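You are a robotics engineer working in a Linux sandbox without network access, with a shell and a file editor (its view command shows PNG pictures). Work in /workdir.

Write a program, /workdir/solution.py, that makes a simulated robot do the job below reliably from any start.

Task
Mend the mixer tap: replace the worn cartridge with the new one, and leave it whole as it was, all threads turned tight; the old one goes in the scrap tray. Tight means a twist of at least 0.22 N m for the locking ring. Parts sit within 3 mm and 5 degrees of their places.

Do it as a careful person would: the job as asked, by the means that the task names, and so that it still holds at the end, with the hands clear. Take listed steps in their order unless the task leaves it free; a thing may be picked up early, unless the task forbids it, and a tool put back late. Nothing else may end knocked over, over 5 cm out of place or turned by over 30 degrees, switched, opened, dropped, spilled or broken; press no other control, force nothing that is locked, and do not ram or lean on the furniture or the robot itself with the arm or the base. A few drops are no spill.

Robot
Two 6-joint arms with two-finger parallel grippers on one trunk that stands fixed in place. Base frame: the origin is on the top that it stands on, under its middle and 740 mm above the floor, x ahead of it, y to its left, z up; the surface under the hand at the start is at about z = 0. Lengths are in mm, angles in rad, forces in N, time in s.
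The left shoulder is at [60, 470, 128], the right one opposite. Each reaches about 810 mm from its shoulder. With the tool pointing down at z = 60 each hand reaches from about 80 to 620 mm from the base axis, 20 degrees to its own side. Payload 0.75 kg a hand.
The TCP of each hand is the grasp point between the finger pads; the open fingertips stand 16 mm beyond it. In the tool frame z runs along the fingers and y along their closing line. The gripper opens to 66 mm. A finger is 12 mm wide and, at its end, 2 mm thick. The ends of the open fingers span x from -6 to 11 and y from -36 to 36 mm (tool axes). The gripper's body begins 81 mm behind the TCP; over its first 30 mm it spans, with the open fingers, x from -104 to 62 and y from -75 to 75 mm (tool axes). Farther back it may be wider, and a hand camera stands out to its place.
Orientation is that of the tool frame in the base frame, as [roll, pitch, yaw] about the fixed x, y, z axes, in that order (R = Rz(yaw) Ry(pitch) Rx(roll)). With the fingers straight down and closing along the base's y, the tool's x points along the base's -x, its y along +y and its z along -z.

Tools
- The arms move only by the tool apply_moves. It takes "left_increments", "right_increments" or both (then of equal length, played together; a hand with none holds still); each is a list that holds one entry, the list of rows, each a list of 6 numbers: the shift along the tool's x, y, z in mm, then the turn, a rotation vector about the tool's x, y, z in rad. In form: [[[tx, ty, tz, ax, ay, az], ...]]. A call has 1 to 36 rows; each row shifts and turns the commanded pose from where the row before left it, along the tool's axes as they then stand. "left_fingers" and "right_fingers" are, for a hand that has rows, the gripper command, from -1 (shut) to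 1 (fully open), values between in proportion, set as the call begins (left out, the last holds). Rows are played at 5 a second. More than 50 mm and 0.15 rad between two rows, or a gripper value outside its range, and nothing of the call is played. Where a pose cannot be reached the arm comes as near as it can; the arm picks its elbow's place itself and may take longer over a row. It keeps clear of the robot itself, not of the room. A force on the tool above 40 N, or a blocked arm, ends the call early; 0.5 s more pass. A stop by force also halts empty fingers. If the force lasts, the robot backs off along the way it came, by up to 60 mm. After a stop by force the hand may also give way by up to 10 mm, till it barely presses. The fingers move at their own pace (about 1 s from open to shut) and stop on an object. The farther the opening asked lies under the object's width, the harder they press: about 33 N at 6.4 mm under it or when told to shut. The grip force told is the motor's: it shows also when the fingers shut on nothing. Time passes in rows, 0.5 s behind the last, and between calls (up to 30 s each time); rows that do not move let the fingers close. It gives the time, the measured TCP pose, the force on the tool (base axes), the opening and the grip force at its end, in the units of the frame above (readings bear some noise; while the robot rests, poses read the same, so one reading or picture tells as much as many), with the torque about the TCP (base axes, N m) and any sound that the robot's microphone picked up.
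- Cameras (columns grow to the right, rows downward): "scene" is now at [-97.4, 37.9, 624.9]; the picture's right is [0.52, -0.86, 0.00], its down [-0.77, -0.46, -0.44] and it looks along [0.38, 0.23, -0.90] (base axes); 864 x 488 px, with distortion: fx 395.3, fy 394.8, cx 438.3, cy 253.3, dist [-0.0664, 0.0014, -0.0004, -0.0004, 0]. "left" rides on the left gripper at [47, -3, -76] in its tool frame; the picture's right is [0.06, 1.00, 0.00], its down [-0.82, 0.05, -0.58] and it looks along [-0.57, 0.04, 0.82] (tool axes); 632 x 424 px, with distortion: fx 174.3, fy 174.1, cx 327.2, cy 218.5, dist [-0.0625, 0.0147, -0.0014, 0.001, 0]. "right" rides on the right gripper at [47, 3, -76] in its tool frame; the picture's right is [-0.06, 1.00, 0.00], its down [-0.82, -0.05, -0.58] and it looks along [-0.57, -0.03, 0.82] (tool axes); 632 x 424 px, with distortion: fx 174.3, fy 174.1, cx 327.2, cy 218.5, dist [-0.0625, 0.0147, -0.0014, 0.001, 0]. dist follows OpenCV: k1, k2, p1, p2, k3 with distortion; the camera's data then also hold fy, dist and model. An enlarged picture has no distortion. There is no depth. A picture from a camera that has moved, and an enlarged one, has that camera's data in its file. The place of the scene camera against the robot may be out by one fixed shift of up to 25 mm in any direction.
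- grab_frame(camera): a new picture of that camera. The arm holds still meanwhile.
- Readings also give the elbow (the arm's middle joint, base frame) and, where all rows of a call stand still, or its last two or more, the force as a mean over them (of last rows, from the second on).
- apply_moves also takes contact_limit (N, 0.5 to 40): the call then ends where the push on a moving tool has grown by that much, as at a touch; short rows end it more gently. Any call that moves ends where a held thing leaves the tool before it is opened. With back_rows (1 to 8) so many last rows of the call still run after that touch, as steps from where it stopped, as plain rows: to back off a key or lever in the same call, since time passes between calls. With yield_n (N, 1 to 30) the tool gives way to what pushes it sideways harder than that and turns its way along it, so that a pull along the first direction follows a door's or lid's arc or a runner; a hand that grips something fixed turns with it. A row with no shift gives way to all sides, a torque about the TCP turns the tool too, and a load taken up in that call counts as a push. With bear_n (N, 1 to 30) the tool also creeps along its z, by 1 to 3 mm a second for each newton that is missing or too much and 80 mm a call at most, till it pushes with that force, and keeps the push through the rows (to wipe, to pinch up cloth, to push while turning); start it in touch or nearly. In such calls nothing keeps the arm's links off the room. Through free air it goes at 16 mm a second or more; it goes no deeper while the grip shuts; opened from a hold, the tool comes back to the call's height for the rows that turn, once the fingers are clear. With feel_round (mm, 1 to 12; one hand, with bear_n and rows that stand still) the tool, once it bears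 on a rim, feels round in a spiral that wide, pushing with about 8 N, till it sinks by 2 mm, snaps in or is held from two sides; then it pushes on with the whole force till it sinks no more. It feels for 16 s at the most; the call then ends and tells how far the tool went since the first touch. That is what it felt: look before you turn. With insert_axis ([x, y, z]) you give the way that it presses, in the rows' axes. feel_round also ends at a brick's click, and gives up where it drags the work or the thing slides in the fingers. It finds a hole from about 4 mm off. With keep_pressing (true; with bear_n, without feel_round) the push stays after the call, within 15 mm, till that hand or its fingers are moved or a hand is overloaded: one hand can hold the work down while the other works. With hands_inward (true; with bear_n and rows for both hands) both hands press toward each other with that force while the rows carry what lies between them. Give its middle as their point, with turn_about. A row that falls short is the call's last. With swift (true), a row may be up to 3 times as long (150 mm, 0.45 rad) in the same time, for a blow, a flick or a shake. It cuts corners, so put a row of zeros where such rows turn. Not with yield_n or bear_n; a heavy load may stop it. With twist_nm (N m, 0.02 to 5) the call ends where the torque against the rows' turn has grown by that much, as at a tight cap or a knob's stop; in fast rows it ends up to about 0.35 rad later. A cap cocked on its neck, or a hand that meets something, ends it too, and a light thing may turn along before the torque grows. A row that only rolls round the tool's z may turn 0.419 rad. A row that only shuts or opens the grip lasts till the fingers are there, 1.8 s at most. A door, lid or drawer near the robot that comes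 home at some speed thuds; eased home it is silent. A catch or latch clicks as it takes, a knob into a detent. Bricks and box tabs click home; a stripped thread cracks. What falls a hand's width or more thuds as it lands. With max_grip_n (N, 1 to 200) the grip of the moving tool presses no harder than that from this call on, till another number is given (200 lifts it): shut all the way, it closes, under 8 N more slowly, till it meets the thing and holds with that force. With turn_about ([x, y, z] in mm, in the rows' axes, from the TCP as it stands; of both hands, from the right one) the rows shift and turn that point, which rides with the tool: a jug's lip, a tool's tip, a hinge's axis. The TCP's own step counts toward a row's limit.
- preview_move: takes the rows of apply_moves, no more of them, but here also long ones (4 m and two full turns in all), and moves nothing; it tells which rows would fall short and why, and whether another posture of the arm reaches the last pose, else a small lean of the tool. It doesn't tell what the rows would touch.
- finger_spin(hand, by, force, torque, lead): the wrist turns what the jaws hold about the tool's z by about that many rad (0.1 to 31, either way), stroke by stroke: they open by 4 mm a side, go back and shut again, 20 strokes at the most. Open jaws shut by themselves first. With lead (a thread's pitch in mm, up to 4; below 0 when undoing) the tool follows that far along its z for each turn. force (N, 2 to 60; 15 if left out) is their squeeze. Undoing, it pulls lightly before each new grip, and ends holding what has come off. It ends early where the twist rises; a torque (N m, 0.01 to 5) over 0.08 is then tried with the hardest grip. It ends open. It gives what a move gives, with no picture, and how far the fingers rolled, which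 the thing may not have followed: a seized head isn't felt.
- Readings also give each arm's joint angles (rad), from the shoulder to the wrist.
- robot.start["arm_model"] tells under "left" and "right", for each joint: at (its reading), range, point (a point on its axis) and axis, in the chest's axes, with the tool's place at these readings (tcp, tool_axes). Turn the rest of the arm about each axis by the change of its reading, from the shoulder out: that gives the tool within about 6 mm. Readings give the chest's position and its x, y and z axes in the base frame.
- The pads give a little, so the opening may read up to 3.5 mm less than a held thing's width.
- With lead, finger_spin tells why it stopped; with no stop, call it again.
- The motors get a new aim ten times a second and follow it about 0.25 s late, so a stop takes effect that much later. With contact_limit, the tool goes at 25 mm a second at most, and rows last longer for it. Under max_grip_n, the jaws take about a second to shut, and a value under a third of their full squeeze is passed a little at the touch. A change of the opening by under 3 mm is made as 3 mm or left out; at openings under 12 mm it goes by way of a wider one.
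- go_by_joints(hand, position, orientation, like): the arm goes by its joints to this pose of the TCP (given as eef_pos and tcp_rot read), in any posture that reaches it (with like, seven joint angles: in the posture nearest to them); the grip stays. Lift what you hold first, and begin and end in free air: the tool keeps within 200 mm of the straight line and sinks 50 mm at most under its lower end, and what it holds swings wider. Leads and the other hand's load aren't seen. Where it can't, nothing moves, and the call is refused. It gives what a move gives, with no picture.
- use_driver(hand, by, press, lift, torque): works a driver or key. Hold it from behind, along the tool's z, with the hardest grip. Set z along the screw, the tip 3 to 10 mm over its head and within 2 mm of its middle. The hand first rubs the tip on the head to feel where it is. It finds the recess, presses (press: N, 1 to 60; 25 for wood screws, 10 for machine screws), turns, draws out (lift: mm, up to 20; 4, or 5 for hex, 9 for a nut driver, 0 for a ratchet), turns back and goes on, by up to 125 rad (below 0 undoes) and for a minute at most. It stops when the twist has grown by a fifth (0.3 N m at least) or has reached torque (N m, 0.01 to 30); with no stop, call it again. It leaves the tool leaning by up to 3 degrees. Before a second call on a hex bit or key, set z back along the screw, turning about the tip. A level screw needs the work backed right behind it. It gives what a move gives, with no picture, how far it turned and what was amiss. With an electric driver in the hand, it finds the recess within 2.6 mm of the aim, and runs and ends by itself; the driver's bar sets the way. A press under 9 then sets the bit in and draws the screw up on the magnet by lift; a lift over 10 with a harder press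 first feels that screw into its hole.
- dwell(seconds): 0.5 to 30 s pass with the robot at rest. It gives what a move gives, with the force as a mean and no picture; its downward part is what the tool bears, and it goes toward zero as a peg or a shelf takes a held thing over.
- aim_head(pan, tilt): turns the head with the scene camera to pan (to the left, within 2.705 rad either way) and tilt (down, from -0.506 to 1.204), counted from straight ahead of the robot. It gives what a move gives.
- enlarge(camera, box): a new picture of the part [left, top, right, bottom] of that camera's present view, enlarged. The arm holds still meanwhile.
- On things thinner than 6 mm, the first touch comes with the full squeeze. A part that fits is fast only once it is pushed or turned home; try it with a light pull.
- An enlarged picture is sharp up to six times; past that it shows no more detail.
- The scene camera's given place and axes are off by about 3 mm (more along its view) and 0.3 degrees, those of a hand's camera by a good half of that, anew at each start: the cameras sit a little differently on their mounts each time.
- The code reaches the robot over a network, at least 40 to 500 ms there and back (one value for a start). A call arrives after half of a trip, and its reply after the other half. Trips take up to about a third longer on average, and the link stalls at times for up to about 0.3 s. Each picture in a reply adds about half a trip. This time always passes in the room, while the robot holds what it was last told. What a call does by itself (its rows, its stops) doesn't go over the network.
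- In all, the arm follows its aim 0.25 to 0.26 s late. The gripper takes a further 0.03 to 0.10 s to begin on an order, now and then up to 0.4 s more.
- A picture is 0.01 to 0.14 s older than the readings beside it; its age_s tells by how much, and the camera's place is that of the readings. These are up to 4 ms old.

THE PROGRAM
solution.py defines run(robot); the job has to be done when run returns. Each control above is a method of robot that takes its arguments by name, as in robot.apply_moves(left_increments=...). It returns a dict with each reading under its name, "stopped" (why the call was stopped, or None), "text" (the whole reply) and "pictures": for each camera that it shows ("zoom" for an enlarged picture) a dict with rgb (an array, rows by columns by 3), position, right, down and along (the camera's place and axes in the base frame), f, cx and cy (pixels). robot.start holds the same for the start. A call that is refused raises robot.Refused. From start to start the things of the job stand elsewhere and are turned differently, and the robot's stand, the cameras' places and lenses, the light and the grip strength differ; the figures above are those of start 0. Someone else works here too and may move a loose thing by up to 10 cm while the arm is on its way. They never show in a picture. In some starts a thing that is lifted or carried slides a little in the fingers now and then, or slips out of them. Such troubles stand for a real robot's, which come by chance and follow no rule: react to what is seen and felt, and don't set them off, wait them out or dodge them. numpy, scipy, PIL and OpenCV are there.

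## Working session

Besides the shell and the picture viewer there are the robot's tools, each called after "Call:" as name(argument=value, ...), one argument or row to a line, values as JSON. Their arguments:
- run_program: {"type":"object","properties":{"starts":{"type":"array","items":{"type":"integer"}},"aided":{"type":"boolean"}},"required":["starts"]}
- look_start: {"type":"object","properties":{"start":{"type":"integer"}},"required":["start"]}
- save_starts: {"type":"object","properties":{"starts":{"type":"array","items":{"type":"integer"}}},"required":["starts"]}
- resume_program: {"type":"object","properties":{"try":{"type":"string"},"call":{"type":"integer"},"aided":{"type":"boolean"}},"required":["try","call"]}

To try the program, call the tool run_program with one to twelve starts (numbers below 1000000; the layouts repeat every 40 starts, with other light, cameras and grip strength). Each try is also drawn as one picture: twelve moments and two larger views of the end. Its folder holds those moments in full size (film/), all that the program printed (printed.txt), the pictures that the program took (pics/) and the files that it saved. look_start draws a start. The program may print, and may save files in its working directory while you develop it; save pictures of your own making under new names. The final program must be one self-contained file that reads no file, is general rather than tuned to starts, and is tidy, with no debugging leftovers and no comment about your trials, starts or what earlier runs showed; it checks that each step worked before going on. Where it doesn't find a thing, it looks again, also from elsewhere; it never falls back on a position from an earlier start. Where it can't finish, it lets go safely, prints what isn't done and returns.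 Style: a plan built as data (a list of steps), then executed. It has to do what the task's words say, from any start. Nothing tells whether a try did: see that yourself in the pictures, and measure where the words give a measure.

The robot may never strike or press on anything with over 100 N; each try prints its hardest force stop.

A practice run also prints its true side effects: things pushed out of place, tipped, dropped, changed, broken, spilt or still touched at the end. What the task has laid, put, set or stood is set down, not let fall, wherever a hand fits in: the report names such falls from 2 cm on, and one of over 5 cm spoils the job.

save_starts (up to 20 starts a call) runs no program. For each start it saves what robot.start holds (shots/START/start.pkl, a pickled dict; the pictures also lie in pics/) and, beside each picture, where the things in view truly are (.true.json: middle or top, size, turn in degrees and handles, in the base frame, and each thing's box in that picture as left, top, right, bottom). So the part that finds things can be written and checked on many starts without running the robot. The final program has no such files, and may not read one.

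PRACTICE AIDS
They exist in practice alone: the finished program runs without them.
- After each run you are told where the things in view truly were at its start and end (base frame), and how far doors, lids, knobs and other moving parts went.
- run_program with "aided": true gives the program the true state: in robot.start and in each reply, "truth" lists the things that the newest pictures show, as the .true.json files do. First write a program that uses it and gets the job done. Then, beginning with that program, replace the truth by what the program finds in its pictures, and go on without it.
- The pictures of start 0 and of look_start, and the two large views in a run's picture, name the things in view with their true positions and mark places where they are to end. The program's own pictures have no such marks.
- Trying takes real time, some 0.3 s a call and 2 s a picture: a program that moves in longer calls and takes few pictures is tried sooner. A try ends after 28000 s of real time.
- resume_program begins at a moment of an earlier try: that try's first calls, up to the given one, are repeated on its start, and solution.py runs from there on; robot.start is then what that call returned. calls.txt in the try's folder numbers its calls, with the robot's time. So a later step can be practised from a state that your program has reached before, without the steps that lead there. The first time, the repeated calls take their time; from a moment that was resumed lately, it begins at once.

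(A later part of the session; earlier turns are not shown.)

```bash
cd /workdir; ls; wc -l src/*; cat build.sh; cat src/10_head.py src/20_poses.py
```

```text
an1.py
an10.py
an11.py
an12.py
an13.py
an14.py
an15.py
an16.py
an17.py
an18.py
an19.py
an2.py
an20.py
an21.py
an22.py
an23.py
an24.py
an25.py
an26.py
an3.py
an4.py
an5.py
an6.py
an7.py
an8.py
an9.py
ba.py
ba2.py
base.py
build.sh
dev.py
dev_drop.py
dev_exp.py
dev_tail.py
dev_truth.py
ed.py
exp.py
g1.py
g2.py
g3.py
g4.py
lg.py
lib.py
model1.py
montage.py
off.py
pics
plot.py
rec.py
runs
sh1.py
shots
solution.py
src
src_v1
src_v2
src_v3
start0
survey.py
t1.py
t2.py
v
   20 src/10_head.py
   85 src/20_poses.py
  362 src/30_hand.py
  185 src/40_view.py
   80 src/50_models.py
  133 src/55_calib.py
  115 src/57_parts.py
  163 src/58_match.py
   54 src/59_fallen.py
   77 src/60_table.py
  549 src/70_job.py
   37 src/80_plan.py
 1860 total
#!/bin/bash
# build.sh [extra files...]: solution.py = src + extras
cd /workdir; cat src/[1-8]*.py "$@" > solution.py; python3 -m py_compile solution.py && rm -rf __pycache__; wc -l solution.py
"""Replace the worn cartridge of a mixer tap.

Lengths are in mm, angles in rad, forces in N. Poses are 4 x 4 matrices in the base frame.
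The frame of a part has its origin in the middle of its foot and z up along its axis.
"""
import copy
from functools import lru_cache
from itertools import islice, product

import cv2
import numpy as np
from scipy.ndimage import gaussian_filter, gaussian_filter1d, map_coordinates
from scipy.spatial import cKDTree
from scipy.spatial.transform import Rotation


class Trouble(Exception):
    """A step cannot go on as planned."""


# ---------------------------------------------------------------- poses

def rotation(vector):
    return cv2.Rodrigues(np.array(vector, float))[0]


def rotation_vector(matrix):
    return cv2.Rodrigues(np.ascontiguousarray(matrix[:3, :3]))[0].ravel()


def frame(position, axes=np.eye(3)):
    pose = np.eye(4)
    pose[:3, :3], pose[:3, 3] = axes, position
    return pose


def upright(position, yaw=0.0):
    return frame(position, rotation([0, 0, yaw]))


def pointing_down(position, yaw):
    """Tool pose with the fingers straight down and the hand camera on the side of yaw."""
    return upright(position, yaw) @ np.diag([1.0, -1.0, -1.0, 1.0])


def raised(pose, height):
    return frame([0, 0, height]) @ pose


def at_height(pose, height):
    return raised(pose, height - pose[2, 3])


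def backed(tool, distance):
    """A tool pose drawn back along the fingers."""
    return tool @ frame([0, 0, -distance])


def around(point, reach):
    """Points on a level circle."""
    angles = np.linspace(0, 2 * np.pi, 12, endpoint=False)
    return np.asarray(point) + reach * np.column_stack([np.cos(angles), np.sin(angles), 0 * angles])


def inverse(pose):
    return frame(-pose[:3, :3].T @ pose[:3, 3], pose[:3, :3].T)


def placed(pose, points):
    return np.asarray(points, float) @ pose[:3, :3].T + pose[:3, 3]


def each_placed(poses, points):
    return points @ poses[:, :3, :3].swapaxes(1, 2) + poses[:, None, :3, 3]


def difference(goal, pose):
    """Shift and turn, in base axes, that lead from pose to goal."""
    return np.r_[goal[:3, 3] - pose[:3, 3], rotation_vector(goal[:3, :3] @ pose[:3, :3].T)]


def yaw_of(pose):
    return np.arctan2(pose[1, 0], pose[0, 0])


def wrapped(angle, period=2 * np.pi):
    return (angle + period / 2) % period - period / 2


def length(vectors):
    return np.linalg.norm(vectors, axis=-1)


def unit(vectors):
    return vectors / np.maximum(length(vectors), 1e-9)[..., None]


def span(reach, step):
    return np.arange(-int(reach / step), int(reach / step) + 1) * step


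def lattice(*axes):
    return np.stack(np.meshgrid(*axes), -1).reshape(-1, len(axes))
```

```bash
cd /workdir; cat src/30_hand.py
```

```text
# ---------------------------------------------------------------- arms

JOINTS = [0, 1, 3, 4, 5, 6]
STIFFNESS = np.array([90.0, 200, 220, 20, 37, 10])     # of the joints, in N m per rad
DRAG = 6.0                          # the push that the joints' friction feigns on the way down
FINGERTIP = 16.0
CAMERA_PLACE = {"left": [46.4, -2.8, -75.9], "right": [46.4, 2.8, -75.9]}
POST = np.zeros(2)                  # the foot of the head's post
HEAD_AIMS = [(1.1, 1.2), (-1.1, 1.2), (0.1, 1.12)]


class Chain:
    """Kinematics of one arm."""

    def __init__(self, model, chest):
        self.rest = np.array(model["at"])[JOINTS]
        self.points = np.array(model["point"])[JOINTS] + chest
        self.axes = unit(np.array(model["axis"])[JOINTS])
        self.low, self.high = np.array(model["range"])[JOINTS].T
        self.low[2] += 0.25             # nearly stretched, the arm falls short of its aims
        self.high[4] -= 0.05
        left, _, right = np.linalg.svd(np.array(model["tool_axes"]).T)
        self.tool = frame(np.array(model["tcp"]) + chest, left @ right)
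        self.shoulder = self.points[0, :2]

    def corrected(self, offsets, lift):
        """The same arm with its joints beyond their readings by offsets, and standing higher by lift."""
        chain = copy.copy(self)
        chain.rest, chain.points, chain.tool = self.rest - offsets, self.points + [0, 0, lift], raised(self.tool, lift)
        return chain

    def forward(self, angles, with_jacobian=False):
        pose, axes, points = np.eye(4), [], []
        for axis, point, angle in zip(self.axes, self.points, angles - self.rest):
            axes.append(pose[:3, :3] @ axis)
            points.append(placed(pose, point))
            turn = rotation(axis * angle)
            pose = pose @ frame(point - turn @ point, turn)
        pose = pose @ self.tool
        if not with_jacobian:
            return pose
        return pose, np.hstack([np.cross(axes, pose[:3, 3] - points), axes]).T

    def solve(self, goal, angles=None):
        """Joint angles for a pose, near the given ones or elbow up; None if there are none."""
        fresh = angles is None
        if fresh:
            x, y = goal[:2, 3] - self.shoulder
            angles = np.array([np.arctan2(y, x) * self.axes[0, 2], 0, 1.6, 0, 1.54, 0])
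            angles[5] = wrapped(yaw_of(goal) - yaw_of(self.forward(angles)))
        for _ in range(40):
            pose, jacobian = self.forward(angles, True)
            error = difference(goal, pose)
            if length(error[:3]) < 0.01 and length(error[3:]) < 1e-4:
                return np.r_[angles[:5], wrapped(angles[5])] if fresh else angles
            step = np.linalg.lstsq(jacobian, error, rcond=None)[0]
            angles = angles + step / max(1.0, np.abs(step).max() / 0.3)
        return None

    def allows(self, angles, margin=0.02):
        return angles is not None and bool(np.all((angles > self.low + margin) & (angles < self.high - margin)))


class Eye:
    """One of the robot's cameras."""

    def __init__(self, robot, side):
        self.robot, self.side = robot, side
        self.wood = None                # the table top's colour in this camera

    def look(self, points=None):
        """A new picture; enlarged around the points if there are any."""
        if points is None:
            view = self.view_of(self.robot.grab_frame(camera=self.side)["pictures"][self.side])
            self.wood = view.table_colour() if self.wood is None else self.wood
        else:
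            if self.wood is None:
                self.look()
            box = View(self.robot.start["pictures"][self.side], self.camera).box_round(points)
            view = self.view_of(self.robot.enlarge(camera=self.side, box=box)["pictures"]["zoom"])
        view.colours = Colours(view.rgb, self.wood)
        return view


class Head(Eye):
    """The scene camera."""

    def __init__(self, robot):
        super().__init__(robot, "scene")
        self.shift = np.zeros(3)        # of its true place from the stated one
        self.stated = stated_pose(robot.start["pictures"]["scene"])

    @property
    def camera(self):
        return frame(self.shift) @ self.stated

    def view_of(self, picture):
        self.stated = stated_pose(picture)
        return View(picture, self.camera)

    def survey(self):
        """Pictures of the whole table, the one straight ahead first."""
        views = []
        for pan, tilt in HEAD_AIMS:
            self.robot.aim_head(pan=pan, tilt=tilt)
            views.insert(0, self.look())
        return views


class Hand(Eye):
    """One arm with its gripper and camera. It corrects for the joints' zero errors and friction."""

    def __init__(self, robot, side):
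        super().__init__(robot, side)
        self.chain = Chain(robot.start["arm_model"][side], np.array(robot.start["chest position"]))
        self.true = self.chain          # where the readings really put the tool
        self.bias = np.zeros(6)         # learnt part of the lead that the command needs
        self._read(robot.start)
        self.command = self.reading
        camera = stated_pose(robot.start["pictures"][side])
        self.stated_mount = frame(CAMERA_PLACE[side], self.reading[:3, :3].T @ camera[:3, :3])
        self.stated_error = frame(camera[:3, 3] - placed(self.reading, CAMERA_PLACE[side]))
        self.mount = self.stated_mount  # the camera in the tool frame
        self.measured = False           # whether the mount has been fitted to pictures
        self.home = pointing_down([300, 0.93 * self.chain.shoulder[1], 326], np.pi)
        self.part = self.held = None    # what it carries, and its pose in the tool frame

    # -- state

    def _read(self, reply):
        roll, pitch, yaw = reply[self.side + "_tcp_rot"]
        axes = rotation([0, 0, yaw]) @ rotation([0, pitch, 0]) @ rotation([roll, 0, 0])
        self.reading = frame(reply[self.side + "_eef_pos"], axes)
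        angles = np.array(reply[self.side + "_joint angles"])[JOINTS]
        exact = self.chain.solve(self.reading, angles)
        self.angles = angles if exact is None else exact
        self.force = np.array(reply.get(self.side + "_mean force", reply[self.side + "_force"]))
        self.twist = float(np.array(reply[self.side + "_torque"]) @ axes[:, 2])
        self.width = reply[self.side + "_gripper_width"]
        text = reply.get("text", "")
        self.stopped = reply.get("stopped") or ("out of reach" if "hand out of reach" in text else None)
        self.heard = "".join(line for line in text.splitlines() if line.startswith("heard:"))

    @property
    def tool(self):
        return self.true.forward(self.angles)

    def reaches(self, goal, margin=0.04):
        return self.chain.allows(self.true.solve(goal), margin)

    def yaw_for(self, place, wrist):
        """The yaw that the tool has over a place when its last joint stands at wrist."""
        x, y = np.asarray(place)[:2] - self.chain.shoulder
        return np.arctan2(y, x) + np.pi + wrist + (self.chain.rest - self.true.rest)[5]

    # -- pictures

    @property
    def camera(self):
        return self.tool @ self.mount

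    def view_of(self, picture):
        angles = self.chain.solve(inverse(self.stated_error) @ stated_pose(picture) @ inverse(self.stated_mount), self.angles)
        view = View(picture, None)
        view.angles = self.angles if angles is None else angles
        view.pose = self.true.forward(view.angles) @ self.mount
        view.covered = finger_mask(view, self)
        return view

    def level_by(self, seen):
        """Correct the zero errors of the wrist by a thing on the table that was seen at this pose."""
        tool, jacobian = self.true.forward(self.angles, True)
        offsets = np.linalg.solve(jacobian[3:5, 3:5], np.cross(seen[:3, 2], [0, 0, 1])[:2])
        turned = self.true.corrected(np.r_[0, 0, 0, offsets, 0], 0)
        seen = turned.forward(self.angles) @ inverse(tool) @ seen
        self.true = turned.corrected(np.zeros(6), -seen[2, 3])
        return at_height(seen, 0)

    # -- moves

    def _rows(self, commands):
        rows, last = [], self.command
        for command in commands:
            step = inverse(last) @ command
            turn = rotation_vector(step)
            parts = int(max(length(step[:3, 3]) / 49, length(turn) / 0.148)) + 1
            for part in range(parts):
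                shift = rotation(-turn * part / parts) @ step[:3, 3] / parts
                rows.append(np.r_[shift, turn / parts].tolist())
            last = command
        return rows

    def _play(self, rows, **options):
        for first in range(0, len(rows), 36):
            batch = rows[first:first + 36]
            self._read(self.robot.apply_moves(**{self.side + "_increments": [batch]}, **options))
            if self.stopped:
                self.command = self.reading
                return False
            for row in batch:
                self.command = self.command @ frame(row[:3], rotation(row[3:]))
        return True

    def _lead(self, directions, angles):
        """How far the command must run ahead of joints that move in these directions."""
        load = 0.035 * (length(self.chain.forward(angles)[:2, 3] - self.chain.shoulder) - 250)
        friction = np.array([2.5, 11.5 + load, 8, 2, 3.5, 2.5])
        return self.bias + (directions * friction - [0, 6.5 + load, 0, 0, 0, 0]) / 1000

    def _commands(self, path):
        steps = np.diff([self.angles, *path], axis=0)
        return [self.chain.forward(angles + self._lead(np.tanh(step / 0.002), angles))
                for angles, step in zip(path, steps)]

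    def follow(self, path):
        """Go through a list of joint angles. False if the move was stopped."""
        before = path[-2] if len(path) > 1 else self.angles
        if not self._play(self._rows(self._commands(path))):
            return False
        self._learn(np.where(np.abs(path[-1] - before) > 0.004, np.sign(path[-1] - before), 0), 0.4)
        return True

    def _lag(self):
        aim = self.chain.solve(self.command, self.angles)
        return self._lead(np.zeros(6), self.angles) if aim is None else aim - self.angles

    def _learn(self, directions, gain):
        surprise = np.clip(self._lag() - self._lead(directions, self.angles), -0.01, 0.01)
        self.bias = self.bias + gain * np.abs(directions) * surprise

    def _posture(self, pose, wrist=None, near=None):
        """Joint angles for a pose, with the last one set if it is given. Far out the tool leans as much as it has to."""
        outward = unit(np.r_[pose[:2, 3] - self.chain.shoulder, 0])
        for lean in np.arange(0, 0.6, 0.015):
            angles = self.true.solve(frame(pose[:3, 3], rotation(np.cross(outward, [0, 0, lean])) @ pose[:3, :3]), near)
            if angles is not None and self.chain.allows(np.r_[angles[:5], 0], 0.04):
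                return angles if wrist is None else np.r_[angles[:5], wrist]
        raise Trouble("the %s arm cannot reach there" % self.side)

    def move(self, goal, step=15):
        """Go straight to a nearby pose. False if the move was stopped."""
        start, path = self.tool, [self.angles]
        change = difference(goal, start)
        count = int(max(length(change[:3]) / step, length(change[3:]) / 0.12)) + 1
        for share in np.arange(1, count + 1) / count:
            pose = frame(start[:3, 3] + share * change[:3], rotation(share * change[3:]) @ start[:3, :3])
            path.append(self._posture(pose, near=path[-1]))
        return self.follow(path[1:])

    def route(self, goal, height, berth):
        """Joint angles for going up to height, across round the camera post, and down to the goal."""
        start, final = self.tool, self.true.solve(goal)
        if not self.chain.allows(final, 0.04):
            final = self._posture(goal, np.clip(wrapped(yaw_of(goal) - self.yaw_for(goal[:2, 3], 0)), -3, 3))
        here, there = start[:2, 3], goal[:2, 3]
        first, last = max(height, start[2, 3]), max(height, goal[2, 3])
        path = [self._posture(at_height(start, z), self.angles[5]) for z in spaced(start[2, 3], first, 30)]
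        count = int(max(length(there - here) / 30, abs(last - first) / 30, abs(final[5] - self.angles[5]) / 0.135)) + 1
        for share in np.arange(0, count + 1) / count:
            place = here + (there - here) * share
            for centre, room in ((POST, berth), (self.chain.shoulder, 220)):
                ends = min(length(here - centre) + 450 * share, length(there - centre) + 450 * (1 - share), room)
                place = centre + unit(place - centre) * max(length(place - centre), ends)
            pose = frame(np.r_[place, first + (last - first) * share], goal[:3, :3])
            path.append(self._posture(pose, self.angles[5] + (final[5] - self.angles[5]) * share))
        path += [self._posture(at_height(goal, z), final[5]) for z in [last, *spaced(last, goal[2, 3], 25)][:-1]]
        return path + [final]

    def clears_robot(self, path):
        """Whether the hand keeps clear of the robot itself on a path."""
        commands = [self.command, *self._commands(path)[::-(len(path) // 36 + 1)][::-1]]
        places = np.array(commands)[1:, :2, 3]
        if length(places - POST).min() > 200 and length(places - self.chain.shoulder).min() > 260:
            return True
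        rows = [np.r_[step[:3, 3], rotation_vector(step)].tolist() for step in np.linalg.inv(commands[:-1]) @ commands[1:]]
        return "every row is in reach" in self.robot.preview_move(**{self.side + "_increments": [rows]})["text"]

    def gets_to(self, goal, height):
        try:
            return self.reaches(goal) and self.reaches(backed(goal, 45)) and self.clears_robot(self.route(goal, height, 230))
        except Trouble:
            return False

    def travel(self, goal, height):
        path = self.route(goal, height, 170)
        if not self.follow(path if self.clears_robot(path) else self.route(goal, height, 230)):
            raise Trouble("the %s arm was stopped on its way (%s)" % (self.side, self.stopped))

    def _change_to(self, pose):
        """The change of the joint angles that leads to a pose close by."""
        error = difference(pose, self.tool)
        if length(error[:3]) > 35 or length(error[3:]) > 0.35:
            raise Trouble("the %s hand is not where it should be" % self.side)
        return self._posture(pose, near=self.angles) - self.angles

    def nudge(self, change, learn=True):
        """Ask the joints for one small change, each from the edge of its friction."""
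        directions = np.sign(change) * (np.abs(change) > np.array([0.8, 1.2, 1.2, 1.2, 1.2, 3]) / 1000)
        lag, lead, before = self._lag(), self._lead(directions, self.angles), self.angles
        lead = np.where((directions == 0) | (directions * (lag - lead) > 0), lag, lead)
        free = self._play(self._rows([self.chain.forward(before + np.abs(directions) * change + lead)]))
        if free and learn:
            self._learn(directions * ((self.angles - before) * directions > 0.0015), 0.6)
        return free

    def settle(self, goal, across=0.5, along=1.5, tries=8):
        """Bring the fingertips, or the foot of what they carry, exactly to a nearby pose of the tool.

        The wrist, which moves more finely than the arm, takes up the last of the error.
        """
        tip = frame([0, 0, 8] if self.part is None else self.held[:3, 3])
        for _ in range(tries):
            pose, jacobian = self.true.forward(self.angles, True)
            jacobian[:3] += np.cross(jacobian[3:].T, pose[:3, :3] @ tip[:3, 3]).T
            error = difference(goal @ tip, pose @ tip)
            level = abs(error[2]) < along
            if level and length(error[:2]) < across and length(error[3:]) < 0.015 or self.force[2] > 19:
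                break
            change = np.r_[0, 0, 0, np.linalg.solve(jacobian[[0, 1, 5], 3:], error[[0, 1, 5]])]
            if not level or length((error - jacobian @ change)[3:]) > 0.012:
                change = self._change_to(goal)
            if not self.nudge(change):
                raise Trouble("the %s hand met something" % self.side)

    def lower(self, goal, step=2.5, push=7.0, slanting=False):
        """Go down to a pose in small steps, straight or along the fingers. True if the tool met that push on the way."""
        way = goal[:3, 2] / goal[2, 2] if slanting else np.array([0, 0, 1.0])
        for _ in range(int(max(0, self.tool[2, 3] - goal[2, 3]) / step) + 12):
            left = self.tool[2, 3] - goal[2, 3]
            if left < 0.7:
                return False
            change = self._change_to(frame(way * max(left - step, 0)) @ goal)
            if not self.nudge(change, learn=self.force[2] < DRAG + 3) or self.force[2] > DRAG + push:
                return True
        return True

    def _leaning(self, force):
        """The command under which the tool pushes straight down with this force."""
        change = -force * self.true.forward(self.angles, True)[1][2] * [0, 1, 1, 0, 0, 0] / STIFFNESS / 1000
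        return self.chain.forward(self.angles + change + self._lead(np.sign(change), self.angles))

    def press(self, force):
        """Push down; below zero pull up; with zero stop pushing."""
        return self._play(self._rows([self._leaning(force)]))

    def roll(self, angle, force=None, advance=0.0, pace=0.3, **options):
        """Turn about the tool's axis (clockwise from above), pushing with a force and going along the axis."""
        count = int(abs(angle) / pace) + 1
        rows = [] if force is None else self._rows([self._leaning(force)])
        return self._play(rows + [[0, 0, advance / count, 0, 0, angle / count]] * count, **options)

    def fingers(self, opening):
        self._play(self._rows([self._leaning(0)]), **{self.side + "_fingers": float(np.clip(opening / 33 - 1, -1, 1))})
        return self.width


def spaced(start, end, step):
    """Even steps from start, which is left out, to end."""
    count = int(np.ceil(abs(end - start) / step - 0.01))
    return list(np.linspace(start, end, count + 1)[1:])
```

```bash
cd /workdir; cat src/40_view.py src/50_models.py src/55_calib.py
```

```text
# ---------------------------------------------------------------- pictures

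def stated_pose(picture):
    left, _, right = np.linalg.svd(np.column_stack([picture[axis] for axis in ("right", "down", "along")]))
    return frame(picture["position"], left @ right)


class View:
    """A picture with its lens and the pose of its camera."""

    def __init__(self, picture, pose):
        self.rgb, self.pose, self.angles = picture["rgb"], pose, None
        self.focal = np.array([picture["f"], picture.get("fy", picture["f"])])
        self.centre = np.array([picture["cx"], picture["cy"]])
        self.distortion = np.array(picture.get("dist", np.zeros(5)), float)
        self.size = np.array(self.rgb.shape[1::-1])
        self.covered = np.zeros(self.rgb.shape[:2], np.uint8)       # by the fingers
        self.colours = None

    def pixels(self, points, camera=None):
        """Where points appear; those behind or far beside the camera land outside the picture."""
        local = placed(inverse(self.pose if camera is None else camera), points)
        depth = np.maximum(local[..., 2], 1e-3)
        x, y = local[..., 0] / depth, local[..., 1] / depth
        k1, k2, p1, p2, _ = self.distortion
        square = np.minimum(x * x + y * y, 6)
        gain = 1 + k1 * square + k2 * square * square
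        bent = np.stack([x * gain + 2 * p1 * x * y + p2 * (square + 2 * x * x),
                         y * gain + p1 * (square + 2 * y * y) + 2 * p2 * x * y], -1)
        return np.clip(self.centre + self.focal * bent, -1e4, 1e4)

    def on_level(self, pixels, height):
        """The points of a level plane that these pixels show."""
        flat = ((np.reshape(pixels, (-1, 1, 2)) - self.centre) / self.focal).astype(float)
        flat = cv2.undistortPoints(flat, np.eye(3), self.distortion)[:, 0]
        rays = np.column_stack([flat, np.ones(len(flat))]) @ self.pose[:3, :3].T
        return self.pose[:3, 3] + rays * ((height - self.pose[2, 3]) / np.minimum(rays[:, 2:], -1e-3))

    def box_round(self, points):
        pixels = np.clip(self.pixels(points), 0, self.size)
        low, high = pixels.min(0), pixels.max(0)
        half = self.size / 2 * np.clip(((high - low + 8) / self.size).max(), 1 / 6, 1)
        middle = np.clip((low + high) / 2, half, self.size - half)
        return [int(round(edge)) for edge in np.r_[middle - half, middle + half]]

    def read(self, image, points):
        """The values of an image at the places where points appear; NaN outside it."""
        return sample(image, self.pixels(points))

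    def cover(self, points):
        """Count the outline round these points as covered."""
        cv2.fillConvexPoly(self.covered, cv2.convexHull(self.pixels(points).round().astype(np.int32)), 1)

    def table_colour(self):
        """The log colour of the table top, which serves as the white balance."""
        log = log_colour(self.rgb)
        red, yellow = log[..., 0] - log[..., 1], log[..., 1] - log[..., 2]
        likely = (log[..., 1] > 4.1) & (yellow > 0.16) & (yellow < 0.6) & (self.rgb.max(2) < 250)
        votes, reds, yellows = np.histogram2d(red[likely], yellow[likely], [60, 44], [[0, 0.6], [0.16, 0.6]],
                                              weights=(np.exp(log[..., 1]) * yellow)[likely] ** 2)
        row, column = np.unravel_index(gaussian_filter(votes, 2).argmax(), votes.shape)
        alike = likely & (np.hypot(red - reds[row], yellow - yellows[column]) < 0.06)
        if alike.sum() < 500:
            raise Trouble("the table top is not in sight")
        return np.median(log[alike], axis=0)


def log_colour(rgb):
    return np.log(cv2.GaussianBlur(rgb.astype(np.float32), (0, 0), 0.8) + 4)


class Colours:
    """How much redder, yellower and lighter than the table top each pixel is, and what it may show."""

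    def __init__(self, rgb, wood):
        log = log_colour(rgb) - wood
        self.warmth = rgb.astype(np.float32) / np.exp(wood) @ [1, 0, -0.72]
        self.redness, self.yellowness, self.light = log[..., 0] - log[..., 1], log[..., 1] - log[..., 2], log[..., 1]
        self.dark = self.light < -1.1
        self.blue = (self.redness + self.yellowness < -0.85) & (self.light > -1.8)
        self.not_blue = ~self.blue
        self.red = (self.redness > 0.35) & (self.yellowness < 0.1) & (log[..., 0] > -1.2)
        self.brass = (self.yellowness > 0.28) & (self.redness < 0.4) & (self.light > -2.4)
        self.grey = (self.yellowness < -0.13) & ~self.blue & ~self.red
        self.wood = ~(self.dark | self.blue | self.red | self.brass | self.grey)


def sample(image, pixels):
    return map_coordinates(image.astype(np.float32, copy=False), [pixels[..., 1], pixels[..., 0]], order=1, cval=np.nan)


class Plan:
    """A grid over a level plane, for maps seen from above."""

    def __init__(self, middle, reach, cell, height):
        axis = np.arange(-reach, reach + cell / 2, cell)
        x, y = np.meshgrid(axis + middle[0], axis + middle[1])
        self.points, self.cell = np.dstack([x, y, np.full(x.shape, float(height))]), cell

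    def map(self, view, image):
        return np.nan_to_num(view.read(image, self.points)).astype(np.float32)

    def rectangle(self, half, yaw, reach):
        """A stencil of a rectangle turned by yaw, in a square of the given reach."""
        axis = np.arange(-(reach // self.cell), reach // self.cell + 1) * self.cell
        x, y = np.meshgrid(axis, axis)
        along, across = x * np.cos(yaw) + y * np.sin(yaw), y * np.cos(yaw) - x * np.sin(yaw)
        return ((np.abs(along) < half[0]) & (np.abs(across) < half[1])).astype(np.float32)

    def best_rectangle(self, inside, outside, half, band, yaws):
        """The pose and score of the rectangle with the most of one map in it and of the other round it."""
        best, reach = (None, -np.inf), length(np.add(half, band))
        for yaw in yaws:
            core = self.rectangle(half, yaw, reach)
            rim = self.rectangle(np.add(half, band), yaw, reach) - core
            score = sum(cv2.filter2D(image, -1, stencil / stencil.sum(), borderType=cv2.BORDER_CONSTANT)
                        for image, stencil in ((inside, core), (outside, rim)))
            if score.max() > best[1]:
                best = upright(self.points[np.unravel_index(score.argmax(), score.shape)], yaw), score.max()
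        return best


class Edges:
    """Points on the edges of a model, each with the edge's direction, matched to a picture."""

    def __init__(self, view, camera, points, tangents, channels, reach, least, signed=False):
        """camera is the camera's pose in the model's frame. Looks for the strongest step within reach pixels.

        With signed, only a rise of the one channel toward the right of the edge's direction counts.
        """
        centres = view.pixels(points, camera)
        along = unit(view.pixels(points + 0.1 * tangents, camera) - centres)
        normals = np.column_stack([-along[:, 1], along[:, 0]])
        offsets = np.arange(-reach - 4, reach + 4.01, 0.5)
        lines = centres[:, None] + offsets[:, None] * normals[:, None]
        profiles = np.array([sum(sample(channel, lines + side * along[:, None]) for side in (-2.5, -0.8, 0.8, 2.5)) / 4
                             for channel in channels])
        slopes = gaussian_filter1d(np.nan_to_num(profiles), 2.4, axis=2, order=1) * 6
        strength = (slopes[0] if signed else np.sqrt((slopes ** 2).sum(0)))[:, 7:-7]
        offsets, rows = offsets[7:-7], np.arange(len(points))
        peaks = (strength[:, 1:-1] >= strength[:, :-2]) & (strength[:, 1:-1] >= strength[:, 2:])
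        worth = peaks * np.minimum(strength[:, 1:-1], 4 * least + 0.1 * strength[:, 1:-1])
        best = 1 + (worth * (1 - 0.6 * np.abs(offsets[1:-1]) / reach)).argmax(1)
        before, peak, after = (strength[rows, best + side] for side in (-1, 0, 1))
        fine = 0.25 * (before - after) / np.minimum(before - 2 * peak + after, -1e-6)
        self.inside = np.isfinite(profiles).all((0, 2))
        self.found = self.inside & (peak > least) & peaks[rows, best - 1]
        self.view, self.points, self.normals = view, points[self.found], normals[self.found]
        self.targets = (centres + (offsets[best] + fine)[:, None] * normals)[self.found]

    def misses(self, camera):
        """How far, in pixels, each matched point lies from its edge."""
        return ((self.view.pixels(self.points, camera) - self.targets) * self.normals).sum(1)


class Spot:
    """A point of a model matched to a pixel. It counts as much as many points on edges."""

    def __init__(self, view, point, pixel):
        self.view, self.point, self.pixel = view, point, pixel

    def misses(self, camera):
        return np.tile((self.view.pixels(self.point, camera) - self.pixel) / 3, 120)


def robust_fit(misses, values, spread, scale, rounds=5):
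    """The values, about spread away from zero, that make the misses least. Misses beyond scale count little."""
    for _ in range(rounds):
        now = misses(values)
        slopes = np.array([misses(values + step) - now for step in np.diag(spread * 1e-4)]) / 1e-4
        weighted = slopes * 0.2 / (scale ** 2 + now ** 2)
        values = values - spread * np.linalg.solve(weighted @ slopes.T + np.eye(len(values)), weighted @ now + values / spread)
    return values


def polyline(corners, spacing):
    """Points along a chain of straight edges, clear of the corners, and their directions."""
    points, tangents = [], []
    for start, end in zip(np.array(corners[:-1], float), np.array(corners[1:], float)):
        count = max(2, int(length(end - start) / spacing))
        points.append(start + (end - start) * ((np.arange(count) + 1) / (count + 1))[:, None])
        tangents.append(np.tile(unit(end - start), (count, 1)))
    return np.vstack(points), np.vstack(tangents)


# ---------------------------------------------------------------- shapes

BLOCK = np.array([84.1, 74.1])      # half sizes of the stone block, along and across the spout
BLOCK_TOP = 40.0
HUB_TOP = 191.0                     # with the hot and cold mark on it
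MARK_PITCH = 5.3                    # from the middle of the red square to that of the blue one
NO_EDGES = (np.zeros((0, 3)), np.zeros((0, 3)))


def finger_outline(width, beyond=(22, 30)):
    """The corners of the outline of each fingertip as the hand camera sees it, in the tool frame."""
    outer, inner = beyond
    one = np.array([[8.3 + 0.21 * outer, 2 + 0.41 * outer, FINGERTIP - outer], [8.3, 2, FINGERTIP], [8.3, 0, FINGERTIP],
                    [-1.35, 0, FINGERTIP], [-1.35 - 0.17 * inner, 0, FINGERTIP - inner]]) + [0, width / 2, 0]
    return one, one[::-1] * [1, -1, 1]


def finger_edges(width):
    return lines(1.0, *(corners[k:k + 2] for corners in finger_outline(width) for k in (0, 2, 3)))


def finger_mask(view, hand):
    """The pixels that the fingers cover, with a margin."""
    mask = np.zeros(view.rgb.shape[:2], np.uint8)
    for corners, side in zip(finger_outline(hand.width, (60, 80)), (1, -1)):
        ring = np.vstack([corners, [10, side * 90, -60]])
        points = np.vstack([np.linspace(a, b, 12) for a, b in zip(ring, np.roll(ring, -1, 0))])
        cv2.fillPoly(mask, [view.pixels(points, hand.mount).round().astype(np.int32)], 1)
    size = 2 * int(view.focal[0] / 130) + 3
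    return cv2.dilate(mask, np.ones((size, size), np.uint8))


def balls(start, end, radius):
    """A rod as a row of balls: x, y, z and radius."""
    centres = np.linspace(start, end, int(length(np.subtract(end, start)) / 8) + 2)
    return np.column_stack([centres, np.full(len(centres), float(radius))])


def balls_at(pose, local):
    return np.column_stack([placed(pose, local[:, :3]), local[:, 3]])


def circles(*sizes):
    """Points on level circles, given by radius and height, and their directions."""
    rings = [(radius, height, angle) for radius, height in sizes
             for angle in np.linspace(0, 2 * np.pi, int(2 * radius) + 24, endpoint=False)]
    radius, height, angle = np.array(rings).T
    cos, sin = np.cos(angle), np.sin(angle)
    return np.column_stack([radius * cos, radius * sin, height]), np.column_stack([-sin, cos, 0 * cos])


def lines(spacing, *chains):
    return joined(*(polyline(corners, spacing) for corners in chains))


def flank_lines(eye, drums):
    """The straight outlines of drums (radius, foot, top) as seen from an eye."""
    chains = []
    for radius, foot, top in drums:
        for side in (1, -1) if length(eye[:2]) > radius else ():
            angle = np.arctan2(eye[1], eye[0]) + side * np.arccos(radius / length(eye[:2]))
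            chains.append([[radius * np.cos(angle), radius * np.sin(angle), z] for z in (foot, top)])
    return lines(1.0, *chains)


def joined(*edges):
    return tuple(np.vstack(part) for part in zip(NO_EDGES, *edges))


def hidden(points, eye, drums):
    """Which points lie behind one of the drums (radius, foot, top) as seen from an eye."""
    rays, covered = eye - points + 1e-6, np.zeros(len(points), bool)
    nearest = -(points[:, :2] * rays[:, :2]).sum(1) / (rays[:, :2] ** 2).sum(1)
    for radius, *ends in drums:
        enters, leaves = np.sort((np.array(ends)[:, None] - points[:, 2]) / rays[:, 2], axis=0)
        share = np.clip(nearest, np.maximum(enters, 0), leaves)
        covered |= (leaves > 0) & (length(points[:, :2] + rays[:, :2] * share[:, None]) < radius)
    return covered


# ---------------------------------------------------------------- the tap and the arm's errors

def find_block(view):
    """The pose in a picture of the table that looks most like the tap's stone block, and a score for it."""
    colours = view.colours
    size = max(1.0, view.focal[0] / 130)
    rough = cv2.GaussianBlur(np.abs(colours.light - cv2.GaussianBlur(colours.light, (0, 0), 1.5 * size)), (0, 0), 1.5 * size)
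    mean = cv2.GaussianBlur(colours.light, (0, 0), 2 * size)
    stone = colours.grey * np.clip(rough / 0.15, 0, 1) * np.clip((0.1 - mean) / 0.3, 0, 1) * (mean > -1.5)
    plan = Plan([250, 0], 560, 5, BLOCK_TOP)
    pose, score = plan.best_rectangle(plan.map(view, stone), 0.7 * plan.map(view, colours.wood), BLOCK, 25,
                                      np.radians(np.arange(0, 180, 10)))
    return at_height(pose, 0), score


def blobs(mask, least=4):
    """The connected parts of a mask, as arrays of pixels, largest first."""
    count, labels, stats, _ = cv2.connectedComponentsWithStats(mask.astype(np.uint8))
    order = [k for k in 1 + np.argsort(-stats[1:, 4]) if stats[k, 4] >= least][:40]
    return [np.argwhere(labels == k)[:, ::-1].astype(float) for k in order]


def find_mark(view, near, reach):
    """The pixels of the red and of the blue square on the lever's hub near a point, or None."""
    colours, spots = view.colours, []
    for mask in (colours.red, colours.redness + colours.yellowness < -0.7):
        spots.append([])
        for blob in blobs(mask):
            ground = view.on_level(blob, near[2])
            size = ground.std(0)
            if length(ground.mean(0) - near) < reach and 0.8 < size[:2].min() and size.max() < 3.5:
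                spots[-1].append((blob.mean(0), ground.mean(0)))
    pairs = [(abs(length(hot[1] - cold[1]) - MARK_PITCH), hot[0], cold[0]) for hot in spots[0] for cold in spots[1]]
    best = min(pairs, key=lambda pair: pair[0], default=None)
    return np.array(best[1:]) if best is not None and best[0] < 2.5 else None


def mark_pose(view, mark, height):
    """The pose of the mark, with x along the lever."""
    hot, cold = view.on_level(mark, height)
    return upright((hot + cold) / 2, np.arctan2(*(cold - hot)[1::-1]) - np.pi / 2)


class Calibration:
    """Finds the arm's zero errors, its camera's true mount and the tap's pose in one fit.

    The landmarks are the fingertips, the edges of the block and the hot and cold mark on the lever.
    """

    SPREAD = np.array([0.004, 0.004, 0.05, 0.05, 0.07] + [2.0] * 3 + [0.003] * 3 + [100.0, 100.0, 1.0, 3.0])

    def __init__(self, hand):
        self.hand, self.values, self.origin = hand, np.zeros(15), np.eye(4)
        self.fingers, self.sights = [], []

    def _chain(self, values):
        return self.hand.chain.corrected(np.r_[0, values[:5]], values[14])

    def _mount(self, values):
        return frame(values[5:8]) @ self.hand.stated_mount @ frame([0, 0, 0], rotation(values[8:11]))

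    def _tap(self, values):
        return self.origin @ upright([*values[11:13], 0], values[13])

    def _camera(self, view, values):
        """The camera's pose in the tap's frame."""
        return inverse(self._tap(values)) @ self._chain(values).forward(view.angles) @ self._mount(values)

    @property
    def tap(self):
        return self._tap(self.values)

    def _fit(self, scale):
        def misses(values):
            parts = [edges.misses(self._mount(values)) for edges in self.fingers]
            for sight in self.sights:
                camera = self._camera(sight["view"], values)
                parts += [edges.misses(camera) for edges in sight["edges"]]
            return np.concatenate(parts)
        self.values = robust_fit(misses, self.values, self.SPREAD, scale)
        self.hand.true, self.hand.mount, self.hand.measured = self._chain(self.values), self._mount(self.values), True

    def add_fingers(self, view):
        """True if the fingertips were seen clearly."""
        light = np.log(view.rgb.mean(2, dtype=np.float32) + 20)
        points, tangents = finger_edges(self.hand.width)
        for reach in (11, 5, 2, 1):
            self.fingers = [Edges(view, self._mount(self.values), points, tangents, [light],
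                                  reach * view.focal[0] / 174, 0.15, signed=True)]
            self._fit(reach / 2 + 0.3)
        return np.sum(np.abs(self.fingers[0].misses(self.hand.mount)) < 1.2) > 0.6 * len(points)

    def _match(self, sight, reach):
        view = sight["view"]
        camera = self._camera(view, self.values)
        corners = np.column_stack([BLOCK * [[1, 1], [-1, 1], [-1, -1], [1, -1], [1, 1]], np.full(5, BLOCK_TOP)])
        points, tangents = polyline(corners, 4.0)
        clear = (sample(view.covered, view.pixels(points, camera)) == 0) & ~hidden(points, camera[:3, 3], [(27, BLOCK_TOP, HUB_TOP)])
        sight["edges"] = [Edges(view, camera, points[clear], tangents[clear], [view.colours.warmth], reach, 0.06, signed=True),
                          sight["mark"]]

    def add_tap(self, view):
        """Add a picture from above the whole tap. False if it does not show the tap."""
        mark = find_mark(view, placed(self.tap, [0, 0, HUB_TOP]), 55 if not self.sights else 15)
        if mark is None:
            return False
        if not self.sights:
            lever = mark_pose(view, mark, HUB_TOP)
            plan = Plan(lever[:3, 3], 160, 2, BLOCK_TOP)
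            seen = plan.map(view, 1.0 - view.covered)
            stone, table = (seen * (plan.map(view, image) - 0.5) for image in (view.colours.grey, view.colours.wood))
            pose, score = plan.best_rectangle(stone, table, BLOCK, 16, yaw_of(lever) + np.radians(np.arange(-14, 15, 2)))
            if score < 0.4:
                return False
            self.origin = at_height(pose, 0)
        sight = {"view": view, "mark": Spot(view, [0, 0, HUB_TOP], mark.mean(0))}
        self.sights.append(sight)
        sight["edges"] = [sight["mark"]]
        if len(self.sights) > 1:
            self._fit(4)
        for reach in (30, 12, 6, 3):
            for each in self.sights if reach < 10 else [sight]:
                self._match(each, reach)
            self._fit(reach / 4)
        return True

    def agreeing(self):
        """In how many pictures both the block's edges and the mark lie where the fit puts them."""
        cameras = [self._camera(sight["view"], self.values) for sight in self.sights]
        return sum(np.sum(np.abs(sight["edges"][0].misses(camera)) < 1.5) > 35 and np.abs(sight["mark"].misses(camera)).max() < 1
                   for sight, camera in zip(self.sights, cameras))
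```

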